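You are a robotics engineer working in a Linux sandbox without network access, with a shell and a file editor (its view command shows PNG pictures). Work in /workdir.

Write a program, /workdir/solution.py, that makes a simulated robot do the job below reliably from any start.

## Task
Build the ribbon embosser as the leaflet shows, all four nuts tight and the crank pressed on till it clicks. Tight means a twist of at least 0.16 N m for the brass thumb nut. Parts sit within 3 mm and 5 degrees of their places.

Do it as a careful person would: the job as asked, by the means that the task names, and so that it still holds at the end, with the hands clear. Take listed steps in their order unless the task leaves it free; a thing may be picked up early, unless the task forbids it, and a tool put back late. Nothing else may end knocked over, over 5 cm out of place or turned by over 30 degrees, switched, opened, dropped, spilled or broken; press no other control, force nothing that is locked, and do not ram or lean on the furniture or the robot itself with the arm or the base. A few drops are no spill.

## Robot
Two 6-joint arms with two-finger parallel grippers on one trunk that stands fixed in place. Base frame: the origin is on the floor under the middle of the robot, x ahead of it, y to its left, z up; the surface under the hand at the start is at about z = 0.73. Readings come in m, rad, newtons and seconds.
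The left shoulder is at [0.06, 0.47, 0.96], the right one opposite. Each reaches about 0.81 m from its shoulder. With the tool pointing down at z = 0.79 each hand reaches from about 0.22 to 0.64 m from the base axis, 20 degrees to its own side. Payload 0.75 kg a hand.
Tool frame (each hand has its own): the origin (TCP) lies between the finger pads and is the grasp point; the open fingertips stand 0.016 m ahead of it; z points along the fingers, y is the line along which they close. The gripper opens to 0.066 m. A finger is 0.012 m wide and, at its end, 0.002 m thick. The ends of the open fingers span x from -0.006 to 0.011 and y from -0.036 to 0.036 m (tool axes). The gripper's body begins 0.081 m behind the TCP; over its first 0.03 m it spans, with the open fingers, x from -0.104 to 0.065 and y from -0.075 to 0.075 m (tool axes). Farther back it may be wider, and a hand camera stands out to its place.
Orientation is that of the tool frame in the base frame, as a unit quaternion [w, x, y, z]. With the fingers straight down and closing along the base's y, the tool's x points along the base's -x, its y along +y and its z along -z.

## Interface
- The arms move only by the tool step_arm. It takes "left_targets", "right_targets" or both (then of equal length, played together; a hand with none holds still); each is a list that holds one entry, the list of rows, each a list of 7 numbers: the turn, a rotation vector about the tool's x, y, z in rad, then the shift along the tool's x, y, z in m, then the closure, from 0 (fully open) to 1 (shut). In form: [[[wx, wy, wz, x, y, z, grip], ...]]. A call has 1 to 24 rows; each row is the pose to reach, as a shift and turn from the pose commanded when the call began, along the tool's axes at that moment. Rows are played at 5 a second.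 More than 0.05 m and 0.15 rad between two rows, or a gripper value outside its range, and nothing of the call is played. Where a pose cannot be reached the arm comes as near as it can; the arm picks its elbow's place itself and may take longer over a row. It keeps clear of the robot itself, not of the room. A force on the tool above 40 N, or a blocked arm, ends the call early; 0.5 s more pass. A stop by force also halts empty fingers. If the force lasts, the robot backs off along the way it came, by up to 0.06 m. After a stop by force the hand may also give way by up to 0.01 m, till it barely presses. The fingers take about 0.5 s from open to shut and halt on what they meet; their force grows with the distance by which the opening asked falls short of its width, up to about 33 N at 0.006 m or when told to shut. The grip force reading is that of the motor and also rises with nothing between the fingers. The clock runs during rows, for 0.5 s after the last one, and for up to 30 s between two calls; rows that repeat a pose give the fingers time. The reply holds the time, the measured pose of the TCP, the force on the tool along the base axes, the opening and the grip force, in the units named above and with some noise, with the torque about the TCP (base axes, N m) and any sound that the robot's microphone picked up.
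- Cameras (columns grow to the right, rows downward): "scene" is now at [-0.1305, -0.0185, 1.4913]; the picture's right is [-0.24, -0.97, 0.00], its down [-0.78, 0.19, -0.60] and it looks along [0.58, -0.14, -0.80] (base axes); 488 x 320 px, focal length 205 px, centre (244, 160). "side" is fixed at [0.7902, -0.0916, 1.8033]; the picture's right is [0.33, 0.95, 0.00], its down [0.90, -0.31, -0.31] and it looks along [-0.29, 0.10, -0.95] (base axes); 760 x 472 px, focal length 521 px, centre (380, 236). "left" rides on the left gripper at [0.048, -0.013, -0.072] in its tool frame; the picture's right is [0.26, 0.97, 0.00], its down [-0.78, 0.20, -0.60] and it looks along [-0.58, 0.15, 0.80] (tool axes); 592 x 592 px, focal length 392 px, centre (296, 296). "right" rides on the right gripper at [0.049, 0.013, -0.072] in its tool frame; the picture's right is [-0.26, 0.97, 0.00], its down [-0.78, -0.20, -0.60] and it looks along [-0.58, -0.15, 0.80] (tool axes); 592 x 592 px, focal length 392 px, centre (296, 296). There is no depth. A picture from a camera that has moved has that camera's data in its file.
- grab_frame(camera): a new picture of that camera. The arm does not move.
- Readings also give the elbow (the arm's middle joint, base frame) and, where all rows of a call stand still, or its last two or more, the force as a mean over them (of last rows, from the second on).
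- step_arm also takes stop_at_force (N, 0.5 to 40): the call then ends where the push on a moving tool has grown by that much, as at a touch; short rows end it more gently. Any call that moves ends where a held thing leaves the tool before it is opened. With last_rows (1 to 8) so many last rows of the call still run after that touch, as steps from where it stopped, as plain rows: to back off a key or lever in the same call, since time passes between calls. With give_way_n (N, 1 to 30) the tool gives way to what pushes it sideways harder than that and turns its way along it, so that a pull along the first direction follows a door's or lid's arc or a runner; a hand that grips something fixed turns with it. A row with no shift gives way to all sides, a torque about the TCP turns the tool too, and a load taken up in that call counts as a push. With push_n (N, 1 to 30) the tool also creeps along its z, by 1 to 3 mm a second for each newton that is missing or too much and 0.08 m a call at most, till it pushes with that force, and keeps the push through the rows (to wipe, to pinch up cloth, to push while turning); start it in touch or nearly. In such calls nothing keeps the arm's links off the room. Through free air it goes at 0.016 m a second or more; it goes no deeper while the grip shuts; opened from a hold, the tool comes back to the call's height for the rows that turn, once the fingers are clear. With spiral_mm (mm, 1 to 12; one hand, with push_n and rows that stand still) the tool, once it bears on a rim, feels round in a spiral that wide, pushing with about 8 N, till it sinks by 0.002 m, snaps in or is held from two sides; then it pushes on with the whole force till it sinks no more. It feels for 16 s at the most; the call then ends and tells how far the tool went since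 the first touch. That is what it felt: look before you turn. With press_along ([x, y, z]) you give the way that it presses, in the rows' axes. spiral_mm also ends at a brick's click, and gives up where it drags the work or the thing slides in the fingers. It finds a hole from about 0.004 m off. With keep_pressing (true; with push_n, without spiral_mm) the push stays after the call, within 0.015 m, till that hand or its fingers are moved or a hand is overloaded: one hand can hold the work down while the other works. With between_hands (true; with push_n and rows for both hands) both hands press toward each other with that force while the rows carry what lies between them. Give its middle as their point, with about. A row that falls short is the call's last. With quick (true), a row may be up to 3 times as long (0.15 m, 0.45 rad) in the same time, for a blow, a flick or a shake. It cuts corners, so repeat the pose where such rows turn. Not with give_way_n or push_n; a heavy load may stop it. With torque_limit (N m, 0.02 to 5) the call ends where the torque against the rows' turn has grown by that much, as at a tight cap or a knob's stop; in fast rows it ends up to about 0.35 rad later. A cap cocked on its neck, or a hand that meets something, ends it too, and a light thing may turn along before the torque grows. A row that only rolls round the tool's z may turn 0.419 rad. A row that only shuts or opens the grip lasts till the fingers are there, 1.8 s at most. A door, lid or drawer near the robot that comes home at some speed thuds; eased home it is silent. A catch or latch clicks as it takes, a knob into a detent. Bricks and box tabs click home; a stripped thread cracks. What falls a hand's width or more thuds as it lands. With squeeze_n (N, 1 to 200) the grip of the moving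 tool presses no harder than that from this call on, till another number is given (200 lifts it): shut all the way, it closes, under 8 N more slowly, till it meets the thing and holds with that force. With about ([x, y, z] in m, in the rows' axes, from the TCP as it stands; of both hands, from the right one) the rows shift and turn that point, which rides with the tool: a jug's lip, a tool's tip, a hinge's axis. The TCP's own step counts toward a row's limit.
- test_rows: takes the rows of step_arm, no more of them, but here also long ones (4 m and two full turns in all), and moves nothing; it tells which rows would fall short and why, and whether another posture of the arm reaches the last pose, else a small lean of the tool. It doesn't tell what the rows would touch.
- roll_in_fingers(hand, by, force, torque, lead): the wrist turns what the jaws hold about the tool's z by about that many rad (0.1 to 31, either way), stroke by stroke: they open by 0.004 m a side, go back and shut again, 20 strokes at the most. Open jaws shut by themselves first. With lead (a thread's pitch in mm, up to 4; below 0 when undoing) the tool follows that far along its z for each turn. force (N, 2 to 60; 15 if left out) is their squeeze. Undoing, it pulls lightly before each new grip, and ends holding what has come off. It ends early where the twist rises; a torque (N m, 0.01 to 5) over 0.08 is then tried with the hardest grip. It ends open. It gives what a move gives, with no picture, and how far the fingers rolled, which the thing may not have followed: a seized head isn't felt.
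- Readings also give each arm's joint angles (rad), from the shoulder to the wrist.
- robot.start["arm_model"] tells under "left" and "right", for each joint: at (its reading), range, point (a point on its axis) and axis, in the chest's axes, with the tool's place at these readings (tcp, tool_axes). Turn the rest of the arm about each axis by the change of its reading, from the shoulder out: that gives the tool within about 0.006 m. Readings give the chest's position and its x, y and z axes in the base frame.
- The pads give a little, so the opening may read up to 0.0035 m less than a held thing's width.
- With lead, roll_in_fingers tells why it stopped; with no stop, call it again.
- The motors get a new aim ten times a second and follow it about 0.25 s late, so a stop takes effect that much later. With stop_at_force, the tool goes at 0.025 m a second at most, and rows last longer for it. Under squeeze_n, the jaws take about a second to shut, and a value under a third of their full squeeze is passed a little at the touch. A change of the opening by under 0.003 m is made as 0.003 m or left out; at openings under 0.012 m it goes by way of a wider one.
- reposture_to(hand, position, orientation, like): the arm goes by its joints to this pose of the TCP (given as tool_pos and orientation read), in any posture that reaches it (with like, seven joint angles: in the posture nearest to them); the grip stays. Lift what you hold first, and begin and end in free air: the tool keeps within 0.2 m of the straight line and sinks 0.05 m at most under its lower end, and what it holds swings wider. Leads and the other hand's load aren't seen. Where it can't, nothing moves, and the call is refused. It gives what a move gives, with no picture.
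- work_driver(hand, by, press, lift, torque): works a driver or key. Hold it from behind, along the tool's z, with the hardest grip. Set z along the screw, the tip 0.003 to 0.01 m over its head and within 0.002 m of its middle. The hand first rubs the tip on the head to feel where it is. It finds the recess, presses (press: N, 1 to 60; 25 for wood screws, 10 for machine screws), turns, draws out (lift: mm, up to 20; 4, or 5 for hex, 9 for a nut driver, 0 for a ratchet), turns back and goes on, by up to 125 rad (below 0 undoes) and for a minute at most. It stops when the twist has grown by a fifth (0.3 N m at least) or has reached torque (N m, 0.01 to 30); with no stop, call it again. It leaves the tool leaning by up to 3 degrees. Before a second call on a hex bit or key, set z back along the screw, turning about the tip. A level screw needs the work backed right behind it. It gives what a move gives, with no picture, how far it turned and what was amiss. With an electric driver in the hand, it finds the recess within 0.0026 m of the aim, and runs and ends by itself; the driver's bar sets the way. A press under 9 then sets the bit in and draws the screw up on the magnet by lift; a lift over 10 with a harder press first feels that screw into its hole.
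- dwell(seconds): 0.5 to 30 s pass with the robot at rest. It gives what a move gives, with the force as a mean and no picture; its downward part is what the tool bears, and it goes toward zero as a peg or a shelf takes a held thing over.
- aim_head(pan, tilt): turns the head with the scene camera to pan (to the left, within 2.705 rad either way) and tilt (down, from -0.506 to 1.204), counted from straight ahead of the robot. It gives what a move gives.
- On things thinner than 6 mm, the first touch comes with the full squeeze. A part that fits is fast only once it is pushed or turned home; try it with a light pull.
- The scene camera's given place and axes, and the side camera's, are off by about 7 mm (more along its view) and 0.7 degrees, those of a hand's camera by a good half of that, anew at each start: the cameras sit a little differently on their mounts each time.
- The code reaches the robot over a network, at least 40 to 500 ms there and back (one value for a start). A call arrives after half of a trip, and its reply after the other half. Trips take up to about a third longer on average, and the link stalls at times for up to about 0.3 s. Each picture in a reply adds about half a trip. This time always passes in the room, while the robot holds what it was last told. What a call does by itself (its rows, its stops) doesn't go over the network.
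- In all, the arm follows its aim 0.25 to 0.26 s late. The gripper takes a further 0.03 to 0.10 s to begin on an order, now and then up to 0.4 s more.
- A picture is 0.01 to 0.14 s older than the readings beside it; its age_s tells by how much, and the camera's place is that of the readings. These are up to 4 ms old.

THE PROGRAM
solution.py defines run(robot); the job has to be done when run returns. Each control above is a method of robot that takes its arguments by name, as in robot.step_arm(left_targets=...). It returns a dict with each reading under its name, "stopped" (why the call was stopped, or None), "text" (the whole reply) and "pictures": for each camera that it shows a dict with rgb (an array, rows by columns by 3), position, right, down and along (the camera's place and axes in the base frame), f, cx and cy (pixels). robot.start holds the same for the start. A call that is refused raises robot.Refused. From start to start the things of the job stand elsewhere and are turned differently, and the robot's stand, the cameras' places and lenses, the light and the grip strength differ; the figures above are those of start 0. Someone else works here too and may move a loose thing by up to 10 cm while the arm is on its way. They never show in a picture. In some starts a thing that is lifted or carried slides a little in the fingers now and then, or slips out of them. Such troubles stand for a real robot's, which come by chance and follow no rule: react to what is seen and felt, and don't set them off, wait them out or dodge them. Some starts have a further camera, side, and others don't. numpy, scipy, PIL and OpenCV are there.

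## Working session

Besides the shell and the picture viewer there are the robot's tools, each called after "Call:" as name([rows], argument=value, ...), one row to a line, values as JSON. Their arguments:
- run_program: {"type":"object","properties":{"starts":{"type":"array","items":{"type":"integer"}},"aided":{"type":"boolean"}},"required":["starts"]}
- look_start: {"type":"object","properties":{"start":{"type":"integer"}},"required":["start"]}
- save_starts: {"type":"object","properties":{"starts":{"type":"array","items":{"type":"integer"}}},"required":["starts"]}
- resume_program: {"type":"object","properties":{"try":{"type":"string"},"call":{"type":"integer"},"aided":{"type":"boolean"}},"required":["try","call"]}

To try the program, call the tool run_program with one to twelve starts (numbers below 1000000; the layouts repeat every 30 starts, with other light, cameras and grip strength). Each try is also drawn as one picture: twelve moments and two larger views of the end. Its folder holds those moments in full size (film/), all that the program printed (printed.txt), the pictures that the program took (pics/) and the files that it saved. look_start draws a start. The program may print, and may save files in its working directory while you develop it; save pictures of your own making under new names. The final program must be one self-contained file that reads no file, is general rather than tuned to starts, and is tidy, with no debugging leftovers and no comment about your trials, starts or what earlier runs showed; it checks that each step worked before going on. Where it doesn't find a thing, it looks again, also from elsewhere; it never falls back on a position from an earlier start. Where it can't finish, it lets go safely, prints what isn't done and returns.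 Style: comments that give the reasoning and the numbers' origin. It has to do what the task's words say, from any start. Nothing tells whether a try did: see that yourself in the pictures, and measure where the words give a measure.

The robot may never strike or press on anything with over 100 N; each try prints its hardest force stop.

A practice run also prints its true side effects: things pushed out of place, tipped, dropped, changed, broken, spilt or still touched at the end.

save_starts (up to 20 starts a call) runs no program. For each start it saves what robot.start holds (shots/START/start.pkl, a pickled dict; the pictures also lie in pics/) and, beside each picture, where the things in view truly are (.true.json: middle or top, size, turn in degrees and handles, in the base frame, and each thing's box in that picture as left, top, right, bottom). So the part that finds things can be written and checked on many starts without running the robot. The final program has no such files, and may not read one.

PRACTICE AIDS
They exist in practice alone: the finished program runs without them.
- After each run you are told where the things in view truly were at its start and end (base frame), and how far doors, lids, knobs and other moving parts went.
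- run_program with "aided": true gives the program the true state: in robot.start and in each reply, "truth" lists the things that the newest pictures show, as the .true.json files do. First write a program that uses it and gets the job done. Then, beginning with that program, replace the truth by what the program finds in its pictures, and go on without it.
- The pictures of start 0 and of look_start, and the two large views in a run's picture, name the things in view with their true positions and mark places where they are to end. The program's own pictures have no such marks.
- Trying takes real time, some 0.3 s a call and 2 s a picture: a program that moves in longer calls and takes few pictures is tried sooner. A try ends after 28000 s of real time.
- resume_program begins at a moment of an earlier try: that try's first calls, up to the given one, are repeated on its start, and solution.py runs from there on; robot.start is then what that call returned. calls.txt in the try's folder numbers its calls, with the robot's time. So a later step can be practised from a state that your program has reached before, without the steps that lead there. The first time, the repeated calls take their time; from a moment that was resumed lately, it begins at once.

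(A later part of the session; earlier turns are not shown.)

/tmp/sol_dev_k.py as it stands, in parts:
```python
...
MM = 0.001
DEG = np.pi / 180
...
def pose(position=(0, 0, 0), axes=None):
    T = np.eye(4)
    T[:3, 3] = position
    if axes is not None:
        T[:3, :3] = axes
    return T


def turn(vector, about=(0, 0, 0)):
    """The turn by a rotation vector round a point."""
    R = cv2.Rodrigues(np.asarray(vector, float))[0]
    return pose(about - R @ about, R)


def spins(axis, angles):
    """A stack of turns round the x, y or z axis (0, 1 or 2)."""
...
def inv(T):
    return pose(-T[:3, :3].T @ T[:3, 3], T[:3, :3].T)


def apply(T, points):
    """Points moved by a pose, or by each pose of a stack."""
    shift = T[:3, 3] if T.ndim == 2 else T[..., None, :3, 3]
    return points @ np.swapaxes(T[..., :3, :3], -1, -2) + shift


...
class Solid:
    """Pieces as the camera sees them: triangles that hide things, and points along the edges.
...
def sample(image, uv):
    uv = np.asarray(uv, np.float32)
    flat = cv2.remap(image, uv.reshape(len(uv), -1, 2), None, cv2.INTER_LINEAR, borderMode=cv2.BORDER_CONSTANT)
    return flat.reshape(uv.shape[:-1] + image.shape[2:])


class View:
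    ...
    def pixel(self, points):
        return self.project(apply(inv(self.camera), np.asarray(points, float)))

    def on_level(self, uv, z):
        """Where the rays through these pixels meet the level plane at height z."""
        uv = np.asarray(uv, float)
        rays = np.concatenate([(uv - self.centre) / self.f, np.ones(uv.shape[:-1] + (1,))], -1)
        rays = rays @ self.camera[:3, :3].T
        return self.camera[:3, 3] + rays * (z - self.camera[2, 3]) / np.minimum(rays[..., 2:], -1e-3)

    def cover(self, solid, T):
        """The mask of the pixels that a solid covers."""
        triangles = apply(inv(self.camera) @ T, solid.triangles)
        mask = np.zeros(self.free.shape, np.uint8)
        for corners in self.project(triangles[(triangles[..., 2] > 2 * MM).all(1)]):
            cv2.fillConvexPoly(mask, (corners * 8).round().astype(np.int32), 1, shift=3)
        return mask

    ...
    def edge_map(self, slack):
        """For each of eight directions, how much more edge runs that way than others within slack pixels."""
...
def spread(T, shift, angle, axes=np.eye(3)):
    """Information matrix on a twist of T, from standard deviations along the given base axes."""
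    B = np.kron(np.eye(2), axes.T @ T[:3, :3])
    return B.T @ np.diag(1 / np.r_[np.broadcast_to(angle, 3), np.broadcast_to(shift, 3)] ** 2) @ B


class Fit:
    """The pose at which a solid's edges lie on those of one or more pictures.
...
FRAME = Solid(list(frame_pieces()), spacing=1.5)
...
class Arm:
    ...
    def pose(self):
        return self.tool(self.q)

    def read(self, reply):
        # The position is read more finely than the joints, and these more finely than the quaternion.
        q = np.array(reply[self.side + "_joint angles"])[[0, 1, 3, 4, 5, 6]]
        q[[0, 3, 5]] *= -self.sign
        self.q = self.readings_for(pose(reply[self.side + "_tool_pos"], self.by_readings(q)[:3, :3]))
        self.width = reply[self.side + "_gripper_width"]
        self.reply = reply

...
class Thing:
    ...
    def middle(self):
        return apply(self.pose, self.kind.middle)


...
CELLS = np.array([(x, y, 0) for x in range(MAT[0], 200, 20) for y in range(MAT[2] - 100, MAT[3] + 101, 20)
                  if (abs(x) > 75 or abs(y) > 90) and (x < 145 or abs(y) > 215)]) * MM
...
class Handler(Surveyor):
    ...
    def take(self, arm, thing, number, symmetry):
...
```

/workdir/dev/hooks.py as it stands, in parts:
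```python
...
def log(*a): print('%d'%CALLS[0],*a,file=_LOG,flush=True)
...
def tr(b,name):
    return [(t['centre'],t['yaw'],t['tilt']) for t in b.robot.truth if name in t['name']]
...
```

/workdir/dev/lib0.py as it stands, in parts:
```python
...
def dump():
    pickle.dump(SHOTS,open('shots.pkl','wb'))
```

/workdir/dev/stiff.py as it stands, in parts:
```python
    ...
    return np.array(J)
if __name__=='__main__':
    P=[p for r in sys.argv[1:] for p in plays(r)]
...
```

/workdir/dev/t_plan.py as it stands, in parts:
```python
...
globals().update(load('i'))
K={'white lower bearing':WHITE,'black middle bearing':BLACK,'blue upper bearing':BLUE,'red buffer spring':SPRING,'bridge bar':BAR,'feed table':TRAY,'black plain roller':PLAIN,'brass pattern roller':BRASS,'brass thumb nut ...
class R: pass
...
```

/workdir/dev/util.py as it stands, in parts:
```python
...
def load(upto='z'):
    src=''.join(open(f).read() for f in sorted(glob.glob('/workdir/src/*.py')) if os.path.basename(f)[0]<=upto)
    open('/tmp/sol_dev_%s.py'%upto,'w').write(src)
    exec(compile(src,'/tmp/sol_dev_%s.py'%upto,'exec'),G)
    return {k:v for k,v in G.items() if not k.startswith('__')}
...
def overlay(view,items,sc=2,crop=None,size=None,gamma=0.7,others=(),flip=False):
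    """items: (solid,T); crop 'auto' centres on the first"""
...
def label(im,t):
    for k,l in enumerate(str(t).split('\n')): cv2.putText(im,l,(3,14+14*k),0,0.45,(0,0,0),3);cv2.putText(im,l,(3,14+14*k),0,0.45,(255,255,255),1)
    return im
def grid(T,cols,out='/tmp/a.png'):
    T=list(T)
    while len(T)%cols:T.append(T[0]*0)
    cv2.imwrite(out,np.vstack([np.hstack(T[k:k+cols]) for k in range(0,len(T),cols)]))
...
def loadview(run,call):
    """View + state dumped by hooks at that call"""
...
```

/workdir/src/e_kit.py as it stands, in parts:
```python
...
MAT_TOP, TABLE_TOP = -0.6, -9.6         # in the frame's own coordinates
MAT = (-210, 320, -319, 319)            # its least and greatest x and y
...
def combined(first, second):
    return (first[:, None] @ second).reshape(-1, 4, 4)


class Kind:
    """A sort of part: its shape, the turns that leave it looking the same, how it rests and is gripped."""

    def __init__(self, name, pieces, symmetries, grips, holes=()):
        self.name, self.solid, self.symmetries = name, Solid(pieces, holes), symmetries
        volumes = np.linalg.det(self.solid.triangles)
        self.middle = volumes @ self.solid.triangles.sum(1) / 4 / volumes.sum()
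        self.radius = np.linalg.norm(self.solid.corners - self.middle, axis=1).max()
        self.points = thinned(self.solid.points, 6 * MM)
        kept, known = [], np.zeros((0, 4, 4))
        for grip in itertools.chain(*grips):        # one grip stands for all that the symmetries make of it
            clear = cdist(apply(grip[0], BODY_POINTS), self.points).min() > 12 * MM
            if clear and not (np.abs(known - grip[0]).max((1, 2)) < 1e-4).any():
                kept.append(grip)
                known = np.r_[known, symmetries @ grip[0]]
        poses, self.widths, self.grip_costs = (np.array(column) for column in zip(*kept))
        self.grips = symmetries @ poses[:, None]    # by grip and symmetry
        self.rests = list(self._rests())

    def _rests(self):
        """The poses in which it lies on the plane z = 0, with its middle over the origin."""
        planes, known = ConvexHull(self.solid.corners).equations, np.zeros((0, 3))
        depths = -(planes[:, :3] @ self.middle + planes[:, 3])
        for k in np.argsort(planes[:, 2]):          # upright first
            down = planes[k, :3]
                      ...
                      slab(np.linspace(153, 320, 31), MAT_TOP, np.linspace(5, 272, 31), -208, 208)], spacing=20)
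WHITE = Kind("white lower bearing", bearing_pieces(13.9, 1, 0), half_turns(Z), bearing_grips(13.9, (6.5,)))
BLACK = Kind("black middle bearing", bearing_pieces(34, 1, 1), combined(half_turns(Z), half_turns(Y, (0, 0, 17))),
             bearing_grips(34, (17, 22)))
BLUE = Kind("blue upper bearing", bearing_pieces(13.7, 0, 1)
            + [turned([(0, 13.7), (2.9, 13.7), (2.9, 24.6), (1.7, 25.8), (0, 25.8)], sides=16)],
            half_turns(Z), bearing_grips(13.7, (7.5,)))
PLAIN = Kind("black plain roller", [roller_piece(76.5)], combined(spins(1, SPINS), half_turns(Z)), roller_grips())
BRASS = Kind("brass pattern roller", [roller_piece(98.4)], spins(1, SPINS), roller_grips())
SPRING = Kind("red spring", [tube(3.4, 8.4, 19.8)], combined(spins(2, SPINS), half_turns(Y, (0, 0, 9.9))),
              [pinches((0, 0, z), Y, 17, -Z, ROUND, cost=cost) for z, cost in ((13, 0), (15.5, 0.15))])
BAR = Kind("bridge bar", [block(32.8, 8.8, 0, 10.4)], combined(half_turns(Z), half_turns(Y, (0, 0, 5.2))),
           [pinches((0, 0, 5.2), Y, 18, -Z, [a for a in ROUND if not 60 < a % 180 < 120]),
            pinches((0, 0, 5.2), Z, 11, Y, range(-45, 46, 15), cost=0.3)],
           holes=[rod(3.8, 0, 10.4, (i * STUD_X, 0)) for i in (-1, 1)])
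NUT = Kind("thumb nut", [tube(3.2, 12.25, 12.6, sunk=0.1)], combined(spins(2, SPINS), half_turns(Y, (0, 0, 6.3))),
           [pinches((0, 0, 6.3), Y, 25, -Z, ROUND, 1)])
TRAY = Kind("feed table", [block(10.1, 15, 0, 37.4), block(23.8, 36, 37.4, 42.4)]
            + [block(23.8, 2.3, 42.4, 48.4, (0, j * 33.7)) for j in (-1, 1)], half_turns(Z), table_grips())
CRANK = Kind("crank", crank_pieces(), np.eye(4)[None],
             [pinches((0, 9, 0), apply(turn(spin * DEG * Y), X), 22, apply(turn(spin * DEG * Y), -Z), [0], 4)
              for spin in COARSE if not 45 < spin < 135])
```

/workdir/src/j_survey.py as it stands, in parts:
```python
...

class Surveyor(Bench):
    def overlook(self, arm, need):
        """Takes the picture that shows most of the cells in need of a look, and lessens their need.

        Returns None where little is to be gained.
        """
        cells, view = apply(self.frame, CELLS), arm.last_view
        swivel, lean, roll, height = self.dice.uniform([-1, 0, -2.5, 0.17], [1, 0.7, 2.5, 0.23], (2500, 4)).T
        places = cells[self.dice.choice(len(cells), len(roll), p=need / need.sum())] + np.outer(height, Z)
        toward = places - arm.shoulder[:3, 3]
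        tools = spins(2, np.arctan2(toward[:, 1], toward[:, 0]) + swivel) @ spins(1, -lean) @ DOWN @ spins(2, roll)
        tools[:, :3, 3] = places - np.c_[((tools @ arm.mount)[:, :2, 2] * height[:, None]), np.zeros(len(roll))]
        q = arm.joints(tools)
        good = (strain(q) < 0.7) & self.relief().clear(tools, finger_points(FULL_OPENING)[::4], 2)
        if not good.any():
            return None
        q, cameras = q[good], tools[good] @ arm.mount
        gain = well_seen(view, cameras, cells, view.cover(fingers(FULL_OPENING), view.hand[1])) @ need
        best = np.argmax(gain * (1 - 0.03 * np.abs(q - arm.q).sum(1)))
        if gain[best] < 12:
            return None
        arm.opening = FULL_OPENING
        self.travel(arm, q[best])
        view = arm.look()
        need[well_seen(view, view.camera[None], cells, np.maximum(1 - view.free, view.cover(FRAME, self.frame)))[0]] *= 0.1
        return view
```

View /tmp/a.png

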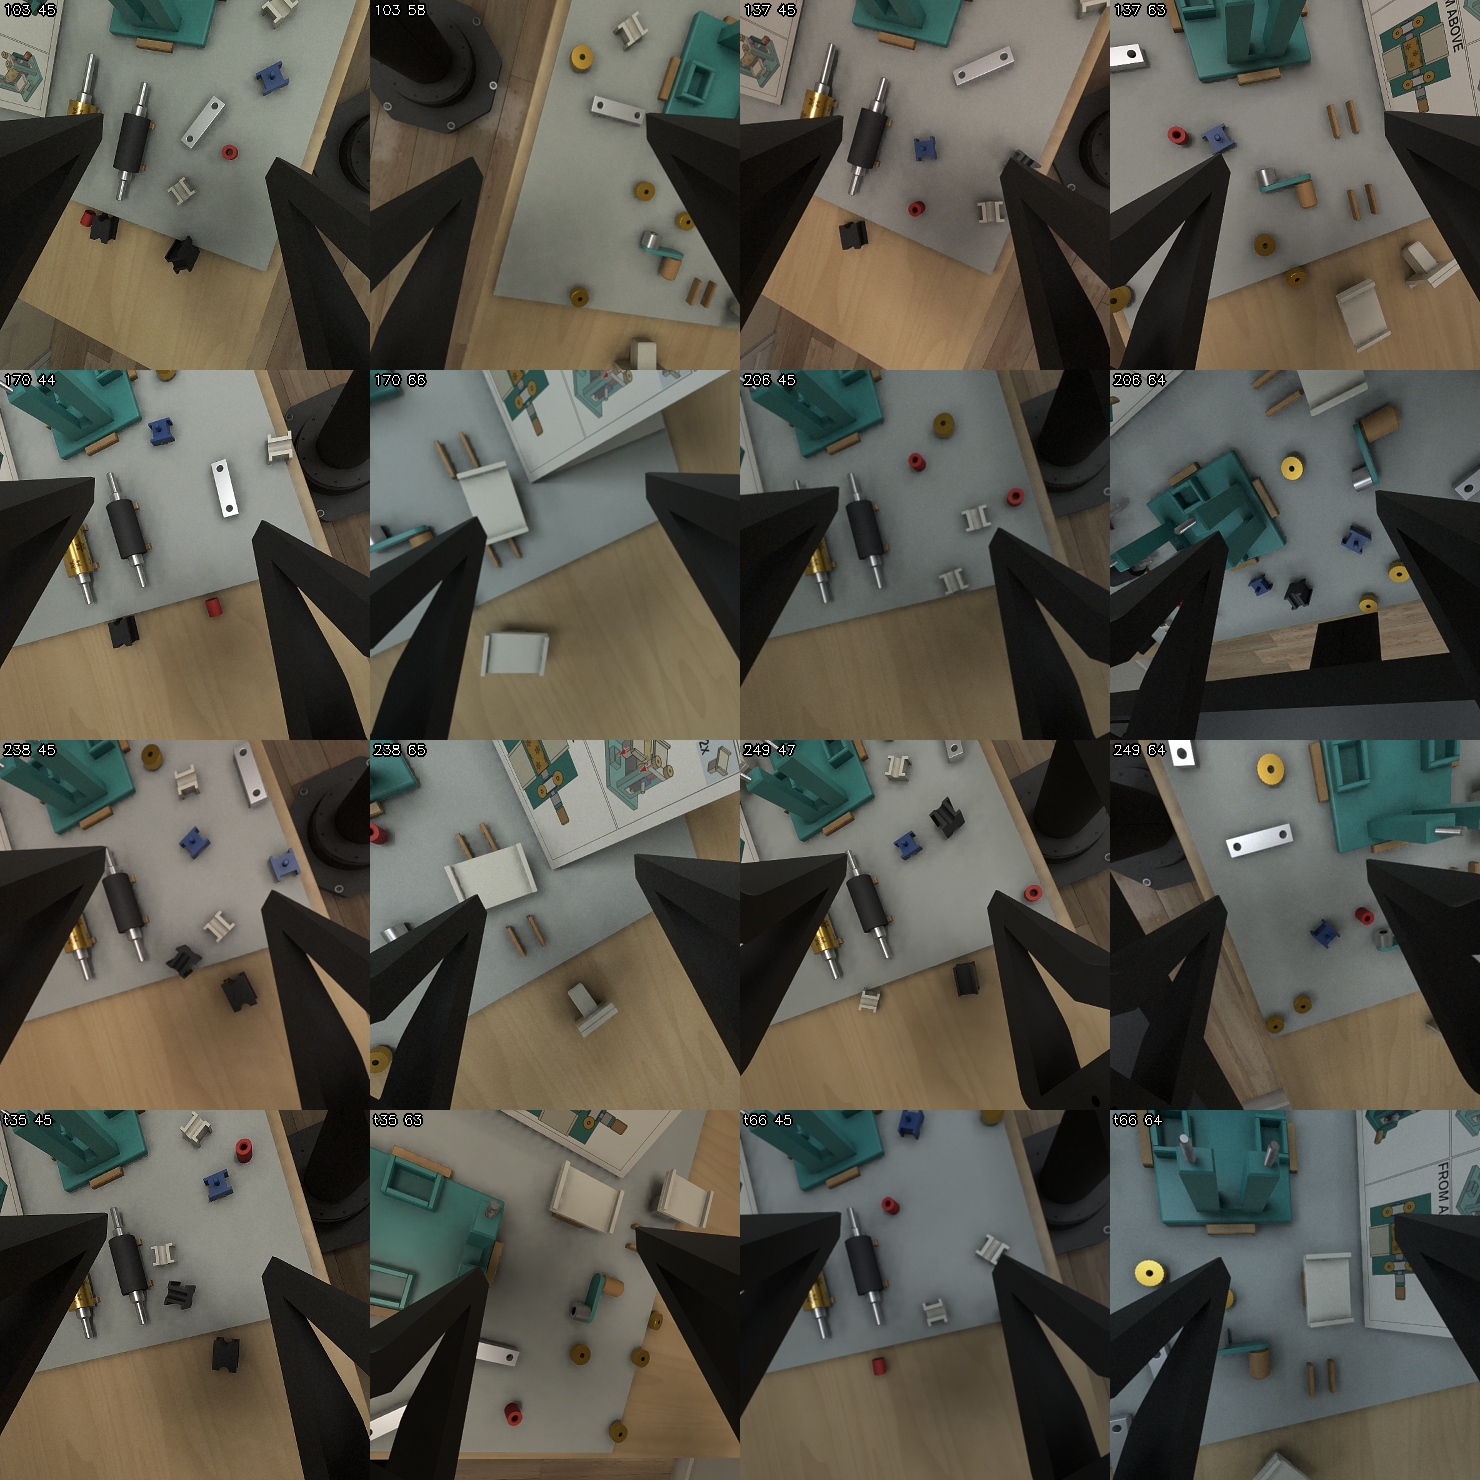

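```bash
cd /workdir/dev; export OMP_NUM_THREADS=1; cat > t_col.py <<'EOF'
from util import *
globals().update(load('j'))
import collections
S=collections.defaultdict(list)
for run in sorted(glob.glob('/workdir/runs/023*')):
    for c in [int(l.split()[0]) for l in open('%s/log.txt'%run) if 'SURVEY' in l]:
        v=loadview(run,c);free=v.free*(1-v.cover(FRAME,v.frame))
        uv=v.pixel(apply(v.frame,CELLS));ok=sample(free,uv)>.99;onmat=(abs(CELLS[:,1])<.3)
        if (ok&onmat).sum()<10: print('few',run,c,(ok&onmat).sum());continue
        sm=cv2.blur(v.rgb,(3,3));mat=np.median(sample(sm,uv[ok&onmat]),0)
        def add(n,px):
            L=np.log((px+4)/(mat+4));S[n].append(np.c_[L[:,1],L[:,0]-L[:,1],L[:,1]-L[:,2]])
        add('mat',sample(sm,uv[ok&onmat]))
        t=ok&(abs(CELLS[:,1])>.34)&(CELLS[:,0]>-.18)
        if t.any(): add('table',sample(sm,uv[t]))
        for t in v.d['truth']:
            p=np.array(t['centre'])+np.random.uniform(-1,1,(40,3))*np.minimum(np.array(t['size']).min()*0.35,0.01)
            uv2=v.pixel(p)
            if (sample(free,uv2)>.99).all(): add(t['name'],sample(sm,uv2))
for n,x in S.items():
    m=np.array([np.median(a,0) for a in x]);x=np.concatenate(x)
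    print('%-24s %3d'%(n,len(m)),'px',*[np.percentile(x[:,k],[10,50,90]) for k in range(3)],'med',*[np.percentile(m[:,k],[0,100]) for k in range(3)])
EOF
python3 t_col.py
```

```text
mat                      101 px [-0.38  0.    0.13] [-0.02 -0.    0.04] [-0.02 -0.    0.04] med [-0.  0.] [-0.03  0.01] [-0.02  0.01]
table                     95 px [-0.41 -0.14  0.04] [0.14 0.17 0.19] [0.21 0.24 0.27] med [-1.2   0.12] [0.11 0.2 ] [0.15 0.27]
black middle bearing      47 px [-1.81 -1.3  -0.89] [-0.03  0.    0.03] [-0.06 -0.03  0.02] med [-2.04 -0.66] [-0.03  0.05] [-0.06  0.01]
red buffer spring         57 px [-1.94 -1.15 -0.21] [0.04 0.99 1.2 ] [-0.01  0.03  0.12] med [-1.81  0.05] [0.01 1.13] [-0.01  0.21]
bridge bar                58 px [-0.19  0.17  0.63] [-0.01  0.01  0.03] [-0.06 -0.04  0.  ] med [-0.29  0.81] [-0.04  0.06] [-0.09  0.02]
white lower bearing       54 px [-0.28  0.09  0.29] [0.02 0.03 0.05] [0.02 0.04 0.06] med [-0.61  0.33] [0.   0.06] [0.01 0.07]
blue upper bearing        59 px [-1.18 -0.68 -0.26] [-0.35 -0.24 -0.04] [-0.51 -0.43 -0.1 ] med [-1.12 -0.17] [-0.34 -0.05] [-0.51 -0.15]
black plain roller        29 px [-1.43 -1.08 -0.91] [-0.    0.02  0.04] [-0.07 -0.05 -0.03] med [-1.53 -0.9 ] [-0.01  0.04] [-0.07 -0.01]
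brass pattern roller      30 px [-0.82 -0.39  0.3 ] [0.18 0.25 0.28] [0.47 0.76 0.92] med [-0.98  0.01] [0.23 0.27] [0.61 0.83]
feed table                55 px [-0.2   0.19  0.3 ] [0.02 0.04 0.05] [0.03 0.04 0.06] med [-0.59  0.35] [0.02 0.08] [0.03 0.12]
brass thumb nut           79 px [-0.84 -0.5   0.31] [0.09 0.25 0.3 ] [0.21 0.82 0.99] med [-0.88  0.71] [0.   0.33] [-0.    1.07]
```

```bash
cd /workdir; export OMP_NUM_THREADS=1; python3 - <<'EOF'
s=open('/workdir/src/j_survey.py').read()
i=s.index('class Surveyor')
new='''def ground(points):
    """The height of the mat or the table under points; all in the frame's coordinates."""
    x, y = points[..., 0] / MM, points[..., 1] / MM
    return np.where((x > MAT[0] - 5) & (y > MAT[2]) & (y < MAT[3]), MAT_TOP, TABLE_TOP) * MM


def at_edge(kind, place):
    """Whether a part there, in the frame's coordinates, may lean on a side edge of the mat."""
    return -4 * MM < abs(place[1]) - MAT[3] * MM < kind.radius + 4 * MM


def lying_prior(frame, kind, T, shift, angle):
    """How far a lying part may be from a pose: it keeps its tilt unless it leans on the mat's edge."""
    edge = at_edge(kind, apply(inv(frame) @ T, kind.middle))
    return spread(T, np.array([1, 1, 1 if edge else 0.5]) * shift, np.array([1 if edge else 0.08, 0.3 if edge else 0.08, 1]) * angle,
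                  frame[:3, :3])


def paints(view, frame):
    """Masks of the kit's colours.

    They are told by the logarithms of a pixel's colour over the mat's, which light and colour cast
    leave alone. In red over green and green over blue the table reads (0.17, 0.24), brass
    (0.25, 0.8), blue (-0.25, -0.45) and red (1, 0); black is at least 0.65 darker than the mat.
    """
    logs = np.log(cv2.blur(view.rgb, (3, 3)) + 4)
    uv = view.pixel(apply(frame, CELLS[np.abs(CELLS[:, 1]) < (MAT[3] - 15) * MM]))
    uv = uv[sample(view.free, uv) > 0.99]
    logs -= np.median(sample(logs, uv), 0) if len(uv) > 8 else np.median(logs[view.free > 0], 0)
    light, red, yellow = logs[..., 1], logs[..., 0] - logs[..., 1], logs[..., 1] - logs[..., 2]
    grey = (np.abs(red) < 0.11) & (np.abs(yellow) < 0.15)
    return {"pale": grey & (light > -0.7), "black": grey & (light < -0.62), "red": red > 0.6,
            "blue": (yellow < -0.22) & (red < -0.1), "brass": (yellow > 0.55) & (red < 0.5),
            "teal": (red < -0.3) & (yellow > -0.15)}


class Search:
    """Finds the loose parts in a picture: those with a telling colour first, then the pale ones."""

    def __init__(self, view, frame, fixed):
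        self.view, self.frame, self.found = view, frame, []
        self.paints = paints(view, frame)
        self.fixed = fixed
        v, u = np.indices(view.free.shape)
        places = apply(inv(frame), view.on_level(np.stack([u, v], -1).reshape(-1, 2), frame[2, 3])).reshape(*u.shape, 3) / MM
        x, y = places[..., 0], np.abs(places[..., 1])
        self.open = (view.free > 0) & (x > MAT[0] - 12) & (x < 230) & (y < MAT[3] + 130) & ((x < 150) | (y > 212))
        for solid, T in fixed:
            self.rule_out(solid, T)
        for paint, kinds in (("red", [SPRING]), ("blue", [BLUE]), ("teal", [CRANK]), ("brass", [BRASS, NUT]), ("black", [PLAIN, BLACK])):
            self.explain(self.paints[paint], kinds)
        # A pale part shows by edges that no colour accounts for, or by being grey beside the mat.
        pale = cv2.erode(self.paints["pale"].astype(np.uint8), np.ones((5, 5))) > 0
        edges = (np.linalg.norm(np.r_["-1", view.dx, view.dy], axis=2) > 4.5 * view.grain) & (np.abs(y - MAT[3]) > 7)
        self.explain(pale & (edges | (y > MAT[3] + 7)), [TRAY, BAR, WHITE], gaps=9)

    def rule_out(self, solid, T):
        self.open &= cv2.dilate(self.view.cover(solid, T), np.ones((9, 9))) == 0

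    def explain(self, signs, kinds, gaps=5):
        """Fits parts of these kinds to the patches of a mask, the largest first, till none is left."""
        signs = signs.copy()
        for _ in range(14):
            patches = cv2.morphologyEx((signs & self.open).astype(np.uint8), cv2.MORPH_CLOSE, np.ones((gaps, gaps)))
            count, labels, stats, _ = cv2.connectedComponentsWithStats(patches)
            if count < 2:
                return
            patch = labels == 1 + stats[1:, 4].argmax()
            pixels = np.argwhere(patch)[:, ::-1]
            scale = self.view.f / (apply(inv(self.view.camera), self.view.on_level(pixels.mean(0), self.frame[2, 3]))[2] / MM)
            area, length = len(pixels) / scale ** 2, np.hypot(*np.ptp(pixels, axis=0)) / scale
            if area < 70:
                return
            fits = [fit for kind in kinds if area > 0.25 * kind.least_area for fit in self.candidates(kind, patch, pixels.mean(0))]
            best = max(fits, key=lambda fit: fit.merit, default=None)
            if best is not None and best.merit > 0:
                self.found.append(best)
                self.rule_out(best.kind.solid, best.pose)
                signs &= ~patch | self.open
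            if best is None or best.merit <= 0 or (patch & self.open).sum() > 0.95 * len(pixels):
                signs &= ~patch

    def laid(self, kind, axes, pixel, tilted):
        """The pose of a part so turned, in the frame's axes, that rests with its middle at a pixel."""
        T, height = self.frame @ pose(axes=axes), kind.radius / 2
        for _ in range(3):
            T[:3, 3] = self.view.on_level(pixel, self.frame[2, 3] + height) - T[:3, :3] @ kind.middle
            points = apply(inv(self.frame) @ T, np.r_[kind.middle[None], kind.solid.corners, kind.solid.points[::3]])
            height += ((ground(points) if tilted else ground(points[0])) - points[:, 2]).max()
        return T

    def candidates(self, kind, patch, centre):
        """Fits from the best few of all ways to lie, each shifted over the patch."""
        view, maps = self.view, self.view.edge_map(4)
        spots = np.argwhere(cv2.dilate(patch.astype(np.uint8), np.ones((25, 25)))[::3, ::3])[:, ::-1] * 3
        place = apply(inv(self.frame), view.on_level(centre, self.frame[2, 3]))
        tilts = (0, 15, 27) if abs(abs(place[1]) - (MAT[3] + 12) * MM) < 35 * MM and kind.radius < 40 * MM else (0,)
        steps = int(np.ceil(kind.radius * 30 * DEG / (6 * MM)))
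        ways = []
        for tilt, axes in itertools.product(tilts, kind.lyings):
            lean = turn(-np.sign(place[1]) * tilt * DEG * X)[:3, :3]
            T = self.laid(kind, lean @ axes, centre, tilt)
            points, tangents = view.edges(kind.solid, T, pitch=max(3, kind.radius / (8 * MM)))
            if len(points) < 15:
                continue
            best = 0.0, None, None
            for yaw in ((np.arange(steps) + 0.5) / steps - 0.5) * 30 * DEG:
                turned_axes = lean @ turn(yaw * Z)[:3, :3] @ axes
                U = pose(apply(T, kind.middle), self.frame[:3, :3] @ turned_axes) @ pose(-kind.middle)
                uv = view.pixel(apply(U, points))
                way = view.pixel(apply(U, points + tangents * 0.1 * MM)) - uv
                direction = np.round(np.arctan2(way[:, 0], -way[:, 1]) * 8 / np.pi).astype(np.int32) % 8
                u, v = (np.clip((uv[:, k] - centre[k]).round().astype(np.int32) + spots[:, k, None].astype(np.int32), 0, size - 1)
                        for k, size in ((0, maps.shape[2]), (1, maps.shape[1])))
                merit = maps.take((direction * maps.shape[1] + v) * maps.shape[2] + u).sum(1) / (len(points) + 15)
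                if merit.max() > best[0]:
                    best = merit.max(), turned_axes, spots[merit.argmax()]
            if best[0]:
                ways.append((*best, tilt))
        for _, axes, spot, tilt in sorted(ways, key=lambda way: -way[0])[:3 + 2 * len(tilts)]:
            T = self.laid(kind, axes, spot.astype(float), tilt)
            prior = lying_prior(self.frame, kind, T, 3 * MM, 6 * DEG)
            fit = Fit([view], kind.solid, T, prior, self.fixed, reach=5, pitch=2.5, worth=60)
            yield self.judged(kind, fit)

    def judged(self, kind, fit):
        """Gives a fit its merit, which is positive if the part is mostly in sight and its edges and colour agree."""
        view = self.view
        covered = cv2.erode(view.cover(kind.solid, fit.pose), np.ones((3, 3))) > 0
        uv = view.pixel(apply(fit.pose, kind.points))
        fit.kind, fit.sight = kind, sample(view.free, uv).mean()
        fit.colour = (covered & self.paints[kind.paint] & self.open).sum() / max(1, (covered & (view.free > 0)).sum())
        fit.merit = (fit.score * min(1, fit.colour / kind.painted) - 0.4) * np.sqrt(fit.count) if fit.sight > 0.6 else -1
        return fit


'''
open('/workdir/src/j_survey.py','w').write(s[:i]+new+s[i:])
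s=open('/workdir/src/e_kit.py').read()
s=s.replace('''    def __init__(self, name, pieces, symmetries, grips, holes=()):
        self.name, self.solid, self.symmetries = name, Solid(pieces, holes), symmetries
''','''    def __init__(self, name, count, paint, painted, pieces, symmetries, grips, holes=()):
        """painted is the share of its picture that can be counted on to show its paint."""
        self.name, self.count, self.paint, self.painted = name, count, paint, painted
        self.solid, self.symmetries = Solid(pieces, holes), symmetries
''')
s=s.replace('''        self.rests = list(self._rests())
''','''        self.rests = list(self._rests())
        self.least_area = painted * min(ConvexHull(apply(T, self.solid.corners)[:, :2]).volume for T in self.rests) / MM ** 2
        self.lyings = []                            # its axes in each rest, every 30 degrees, without look-alikes
        for T in combined(spins(2, np.arange(0, 360, 30) * DEG), np.array(self.rests)):
            if not any(((T @ symmetries)[:, :3, :3] * axes).sum((1, 2)).max() > 2.98 for axes in self.lyings):
                self.lyings.append(T[:3, :3])
''')
for a,b in (('"white lower bearing",','2, "pale", 0.8,'),('"black middle bearing",','2, "black", 0.75,'),('"blue upper bearing",','2, "blue", 0.7,'),('"black plain roller",','1, "black", 0.5,'),('"brass pattern roller",','1, "brass", 0.4,'),('"red spring",','2, "red", 0.65,'),('"bridge bar",','2, "pale", 0.75,'),('"thumb nut",','4, "brass", 0.55,'),('"feed table",','2, "pale", 0.8,'),('Kind("crank",','1, "teal", 0.15,')):
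    assert a in s; s=s.replace(a,a+' '+b)
open('/workdir/src/e_kit.py','w').write(s)
EOF
cat > dev/t_det.py <<'EOF'
from util import *
globals().update(load('j'))
K={'white lower bearing':WHITE,'black middle bearing':BLACK,'blue upper bearing':BLUE,'red buffer spring':SPRING,'bridge bar':BAR,'feed table':TRAY,'black plain roller':PLAIN,'brass pattern roller':BRASS,'brass thumb nut':NUT,'embosser crank':CRANK}
def views(run):
    return [(int(l.split()[0]),loadview(run,int(l.split()[0]))) for l in open('%s/log.txt'%run) if 'SURVEY' in l]
def centre(kind,T):
    c=kind.solid.corners;return apply(T,(c.min(0)+c.max(0))/2)
def compare(kind,T,truth):
    c=centre(kind,T);same=[t for t in truth if K.get(t['name']) is kind]
    if not same: return None,None
    t=min(same,key=lambda t:np.linalg.norm(t['centre']-c));e=(c-t['centre'])*1e3
    if np.linalg.norm(e)>15: return None,None
    tilt=np.arccos(abs(T[2,2]) if kind in(BLACK,BAR,NUT,SPRING) else T[2,2])/DEG
    dy=0 if kind in(NUT,SPRING,PLAIN,BRASS,CRANK) or t['tilt']>40 else (np.arctan2(T[1,0],T[0,0])/DEG-t['yaw'])%180-90
    return t,np.r_[e,0 if kind in(PLAIN,BRASS,CRANK) else tilt-min(t['tilt'],180-t['tilt']),dy]
def alltruth(V):
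    out=[]
    for c,v in V:
        for t in v.d['truth']:
            if not any(o['name']==t['name'] and np.linalg.norm(np.subtract(o['centre'],t['centre']))<.005 for o in out): out.append(t)
    return out
if __name__=='__main__':
  print([(k.name[:7],len(k.rests),len(k.lyings),round(k.least_area)) for k in K.values()])
  for n in sys.argv[1:]:
    run='/workdir/runs/023_start'+n;V=views(run);truth=alltruth(V);tiles=[];out=[]
    for c,v in V:
        t0=time.time();s=Search(v,v.frame,[(FRAME,v.frame)]);v.edge_maps={}
        for f in s.found:
            t,e=compare(f.kind,f.pose,truth)
            out.append((n,c,f.kind.name,f.score,f.colour,f.sight,f.count,f.merit,None if t is None else truth.index(t),e,f.pose))
        tiles.append(label(overlay(v,[(f.kind.solid,f.pose) for f in s.found],size=500,gamma=0.8),'%d %.1fs'%(c,time.time()-t0)))
    pickle.dump((out,truth),open('/tmp/det%s.pkl'%n,'wb'));grid(tiles[:4]+tiles[-7:-2],3,'/tmp/det%s.png'%n)
    print(n,len(truth),'missed',[t['name'] for k,t in enumerate(truth) if k not in [o[8] for o in out]])
    for o in out:
        if o[8] is None or np.abs(o[9]).max()>5: print('  ',o[1],o[2],np.array(o[3:8]),o[8],o[9])
EOF
cd dev; time python3 t_det.py 103 & cd /workdir/dev; python3 t_det.py 249 | tail -n +2; wait
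```

```text
[('white l', 4, 36, 260), ('black m', 3, 18, 491), ('blue up', 6, 60, 340), ('red spr', 2, 7, 144), ('bridge ', 2, 12, 512), ('feed ta', 4, 36, 2313), ('black p', 1, 6, 2067), ('brass p', 1, 12, 1844), ('thumb n', 2, 7, 169), ('crank', 8, 96, 260)]
103 16 missed []
   45 thumb nut [ 0.52  0.8   0.64 41.    0.79] None None
   45 black middle bearing [  0.53   0.91   1.   185.     1.81] 1 [-0.5   3.29 -0.51 -0.5   6.41]
   45 feed table [  0.43   0.88   1.   223.     0.5 ] None None
   47 blue upper bearing [  0.63   0.94   1.   135.     2.69] 2 [-1.66  6.32  0.29  0.03  0.72]
   47 brass pattern roller [  0.58   0.53   1.   273.     2.93] 13 [-0.66  6.05 -1.28  0.    0.  ]
   49 thumb nut [  0.82   0.89   1.   114.     4.45] None None
   49 black middle bearing [ 0.58  0.94  0.74 90.    1.71] 1 [-3.81  7.19 -1.08  5.29 52.34]
   49 bridge bar [  0.52   0.59   1.   144.     0.1 ] 4 [12.75 -4.95  4.22 89.6   0.34]
   52 crank [ 0.45  0.38  0.6  90.    0.48] None None
   52 brass pattern roller [  0.61   0.57   0.95 288.     3.63] None None
   52 thumb nut [ 0.8   0.83  1.   60.    3.09] None None
   56 crank [  0.7    0.24   1.   234.     4.53] None None
   56 thumb nut [  0.72   0.87   1.   103.     3.22] None None
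   56 thumb nut [ 0.73  0.9   0.68 70.    2.78] 15 [5.3  3.09 0.68 0.05 0.  ]
   56 feed table [  0.8    0.77   1.   303.     6.38] 5 [ 4.97  5.62 -0.11  0.23 -0.22]
   56 feed table [  0.63   0.94   1.   229.     3.42] 11 [5.19 4.67 1.3  0.53 0.  ]
   58 crank [  0.63   0.21   1.   205.     3.25] None None
   58 thumb nut [ 0.77  0.88  1.   99.    3.69] None None
   58 thumb nut [ 0.63  0.84  1.   77.    1.99] 15 [ 5.98  2.65 -0.04  0.08  0.  ]
   58 thumb nut [ 0.64  0.84  0.64 48.    1.64] None None
   60 crank [  0.66   0.34   1.   229.     3.92] None None
   60 thumb nut [ 0.64  0.86  1.   80.    2.18] None None
   60 feed table [  0.74   0.69   1.   236.     3.68] 5 [ 5.69  5.17 -0.06  0.17  0.03]
   60 bridge bar [  0.7    0.74   1.   185.     3.94] 10 [  6.03 -10.91   4.4   89.91   0.79]
   60 bridge bar [  0.48   0.73   0.97 183.     0.9 ] None None
   62 crank [  0.66   0.21   1.   260.     4.11] None None
   62 thumb nut [  0.69   0.91   1.   100.     2.85] None None
   62 feed table [  0.89   0.84   1.   289.     8.31] 5 [ 4.76  5.67 -0.06  0.22 -0.  ]
   62 feed table [  0.63   0.93   1.   253.     3.58] 11 [5.33 4.77 1.09 0.5  0.  ]
   62 feed table [  0.4    0.8    1.   284.     0.01] None None
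   62 white lower bearing [  0.68   0.63   0.79 109.     1.39] None None
   64 crank [  0.68   0.28   1.   256.     4.46] None None
   64 thumb nut [ 0.73  0.88  1.   98.    3.22] None None
   64 thumb nut [ 0.66  0.77  1.   61.    2.01] None None
   64 white lower bearing [  0.42   0.9    1.   123.     0.27] None None
   64 bridge bar [  0.65   0.82   1.   148.     3.07] None None
   66 red spring [ 0.52  0.76  1.   39.    0.76] 3 [  0.79   1.94   3.61 -63.08   0.  ]
   66 thumb nut [ 0.72  0.44  0.78 74.    1.5 ] None None
   66 thumb nut [ 0.66  0.81  1.   57.    1.96] None None
   66 black middle bearing [  0.67   0.87   1.   105.     2.79] 1 [ 1.57  8.73 -2.5   1.15 63.41]
   66 black middle bearing [  0.41   0.75   1.   105.     0.04] 7 [-0.45  7.03 -2.   -0.06  0.  ]
249 17 missed []
   47 blue upper bearing [  0.65   0.94   1.   136.     2.91] 2 [6.36 5.44 0.49 0.14 0.72]
   47 thumb nut [ 0.44  0.74  0.93 51.    0.3 ] None None
   47 black plain roller [  0.72   0.75   0.99 212.     4.71] 12 [5.84 6.49 0.51 0.   0.  ]
   47 black middle bearing [  0.79   1.     1.   177.     5.17] 1 [6.47 4.57 0.57 0.15 0.45]
   47 white lower bearing [  0.71   0.97   1.   143.     3.74] 0 [7.77 5.53 0.75 0.14 0.83]
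   47 white lower bearing [ 0.48  0.97  0.95 95.    0.75] None None
   47 white lower bearing [  0.64   0.96   1.   115.     2.56] 6 [ 2.24  6.81  2.5   2.88 -7.07]
   49 brass pattern roller [  0.46   0.53   1.   279.     0.98] 13 [ 7.42  7.6  -0.19  0.    0.  ]
   49 black plain roller [  0.72   0.8    0.94 238.     4.89] 12 [6.28 6.83 0.8  0.   0.  ]
   49 white lower bearing [ 0.54  0.94  0.88 94.    1.31] 6 [  7.05  10.44   1.68  58.63 -88.75]
   52 red spring [ 0.77  0.97  1.   70.    3.12] 3 [5.47 4.07 0.64 0.13 0.  ]
   52 blue upper bearing [  0.77   0.96   1.   133.     4.31] 2 [6.57 5.4  0.58 0.16 0.45]
   52 brass pattern roller [  0.75   0.53   1.   244.     5.46] 13 [6.09 7.21 1.28 0.   0.  ]
   52 thumb nut [  0.76   0.88   1.   109.     3.78] None None
   52 black plain roller [  0.45   0.78   0.93 196.     0.66] 12 [6.22 5.94 0.75 0.   0.  ]
   52 black middle bearing [ 0.82  1.    0.68 91.    4.02] 1 [6.7  4.76 0.63 0.09 0.65]
   52 white lower bearing [  0.69   1.     1.   158.     3.64] 0 [7.66 5.25 0.74 0.12 0.28]
   52 bridge bar [  0.93   1.     0.96 142.     6.33] 10 [7.76 4.43 0.66 0.17 0.61]
   52 feed table [  0.47   0.7    1.   256.     0.22] None None
   52 feed table [  0.42   0.96   1.   234.     0.24] None None
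   54 blue upper bearing [  0.71   0.93   1.   146.     3.71] 2 [6.29 5.61 0.62 0.18 0.39]
   54 blue upper bearing [ 0.55  0.97  0.83 74.    1.28] 8 [10.61  7.76  0.7   0.14  2.67]
   54 brass pattern roller [  0.75   0.64   0.86 179.     4.67] 13 [5.48 7.66 0.86 0.   0.  ]
   54 thumb nut [ 0.75  0.84  1.   71.    2.94] None None
   54 thumb nut [ 0.75  0.83  1.   51.    2.47] 15 [12.77  7.28  0.42  0.11  0.  ]
   54 thumb nut [ 0.84  0.81  0.75 32.    2.47] 14 [12.21  5.15 -0.42  0.16  0.  ]
   54 black plain roller [  0.71   0.72   1.   264.     5.09] 12 [5.75 6.52 0.62 0.   0.  ]
   54 black middle bearing [  0.71   1.     1.   179.     4.2 ] 1 [6.35 4.73 0.58 0.14 0.66]
   54 white lower bearing [  0.7    0.97   1.   127.     3.43] 0 [7.66 5.77 0.66 0.12 0.58]
   54 bridge bar [  0.67   0.95   1.   146.     3.32] 10 [ 7.15  4.47 -0.29  0.36  0.57]
   54 bridge bar [  0.78   0.97   1.   133.     4.37] 4 [8.97 6.11 0.7  0.06 0.7 ]
   56 red spring [ 0.75  0.95  0.78 59.    2.71] 3 [5.04 4.13 0.55 0.17 0.  ]
   56 blue upper bearing [  0.7    0.93   1.   134.     3.46] 2 [6.84 6.06 0.94 0.19 0.43]
   56 thumb nut [ 0.76  0.97  1.   75.    3.09] None None
   56 brass pattern roller [  0.53   0.48   1.   299.     2.31] 13 [6.09 8.13 0.66 0.   0.  ]
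   56 thumb nut [ 0.71  0.84  1.   63.    2.46] None None
   56 thumb nut [ 0.71  0.82  1.   44.    2.09] None None
   56 black middle bearing [  0.72   0.97   1.   169.     4.15] 1 [6.68 5.02 0.37 0.3  0.25]
   56 feed table [  0.57   0.95   1.   237.     2.56] 5 [10.18  2.94 -3.04  1.66  0.5 ]
   58 red spring [ 0.81  0.97  1.   83.    3.77] 3 [5.34 4.52 0.55 0.18 0.  ]
   58 brass pattern roller [  0.51   0.53   1.   252.     1.76] 13 [6.01 7.8  0.74 0.   0.  ]
   58 black plain roller [  0.67   0.66   0.8  206.     3.9 ] 12 [5.98 6.75 1.02 0.   0.  ]
   62 red spring [ 0.72  0.95  1.   89.    3.01] 9 [10.39  4.74 -0.5   0.12  0.  ]
   62 blue upper bearing [  0.61   0.7    0.86 133.     2.45] 8 [10.8   3.91  0.03  0.23  1.2 ]
   62 crank [  0.65   0.23   1.   233.     3.79] None None
   62 thumb nut [  0.74   0.9    1.   115.     3.64] 16 [10.02  5.52 -0.39  0.15  0.  ]
   64 red spring [ 0.74  0.96  1.   71.    2.86] 9 [10.85  5.71 -0.54  0.13  0.  ]
   64 thumb nut [  0.75   0.95   1.   123.     3.94] None None
   64 thumb nut [ 0.53  0.85  1.   71.    1.07] 15 [12.12  3.75 -0.31  0.17  0.  ]
   64 thumb nut [ 0.6   0.81  1.   71.    1.65] 14 [11.99  4.   -0.33  0.22  0.  ]
   64 bridge bar [  0.92   0.99   1.   181.     6.93] 4 [ 9.07  4.61 -0.14  0.13  0.7 ]
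   64 white lower bearing [  0.42   0.99   0.77 105.     0.17] None None
   66 red spring [ 0.65  0.94  1.   90.    2.34] 9 [10.5   5.2  -0.59  0.14  0.  ]
   66 thumb nut [ 0.79  0.99  1.   99.    3.83] 16 [ 9.95  5.79 -0.36  0.17  0.  ]
   66 white lower bearing [  0.48   1.     1.   119.     0.87] None None
   66 feed table [  0.4    0.82   0.98 363.     0.01] None None
   66 bridge bar [  0.58   0.74   1.   132.     2.  ] None None
   66 feed table [  0.58   0.67   0.94 227.     1.38] None None
   68 red spring [ 0.72  0.96  1.   76.    2.79] 9 [10.88  4.94 -0.42  0.14  0.  ]
   68 crank [  0.65   0.22   1.   215.     3.66] None None
   68 thumb nut [ 0.74  0.88  1.   92.    3.27] 15 [12.13  3.02  0.04  0.11  0.  ]
   68 thumb nut [ 0.71  0.85  1.   96.    3.08] 16 [10.47  5.44  0.45  0.12  0.  ]
   68 thumb nut [ 0.77  0.88  1.   91.    3.49] 14 [11.89  3.54 -0.04  0.1   0.  ]
   68 white lower bearing [  0.42   0.92   0.6  106.     0.2 ] None None
   70 red spring [ 0.66  0.94  1.   90.    2.44] 9 [10.42  5.14 -0.45  0.13  0.  ]
   70 blue upper bearing [  0.73   0.82   1.   192.     4.56] 8 [10.67  4.29 -0.15  0.16  0.97]
   70 crank [  0.71   0.23   1.   239.     4.8 ] None None
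   70 thumb nut [  0.74   0.87   1.   103.     3.43] 16 [10.03  5.77  0.16  0.13  0.  ]
   70 feed table [  0.61   0.86   1.   247.     3.33] 11 [12.89  6.98 -0.1   0.8   0.  ]
   72 red spring [ 0.59  0.92  0.62 39.    1.21] None None
   72 blue upper bearing [  0.66   0.93   1.   143.     3.13] 8 [11.38  5.58 -0.2   0.15  0.84]
   72 thumb nut [ 0.66  0.84  1.   90.    2.45] 16 [11.44  6.79  0.26  0.09  0.  ]
   72 thumb nut [ 0.67  0.91  1.   84.    2.51] 15 [12.67  3.79 -0.49  0.04  0.  ]
   72 thumb nut [ 0.66  0.86  1.   81.    2.32] 14 [12.67  4.12 -0.71  0.11  0.  ]
   72 bridge bar [  0.84   0.97   1.   191.     6.05] 4 [9.84 5.42 0.15 0.09 0.66]
   72 bridge bar [  0.45   0.74   1.   158.     0.51] None None
real	0m48.555s
user	0m47.614s
sys	0m0.302s
```

```bash
cd /workdir/dev; python3 - <<'EOF'
s=open('t_det.py').read()
s=s.replace("def compare(kind,T,truth):\n","def true_frame(n):\n    tr=json.load(open('/workdir/shots/%d/pics/000_scene.true.json'%(n%30)));tr=tr['things'] if isinstance(tr,dict) else tr\n    c=[t for t in tr if t['name']=='black plain roller'][0]['centre'];return pose([c[0]+.006,c[1]-.212,.7396])\ndef compare(kind,T,truth):\n")
s=s.replace("compare(f.kind,f.pose,truth)","compare(f.kind,true_frame(int(n))@inv(v.frame)@f.pose,truth)")
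s=s.replace("        if o[8] is None or np.abs(o[9]).max()>5:","        if (o[8] is None and o[2] not in('thumb nut','crank')) or (o[8] is not None and np.abs(o[9]).max()>5):")
open('t_det.py','w').write(s)
EOF
```

```text
(no output)
```

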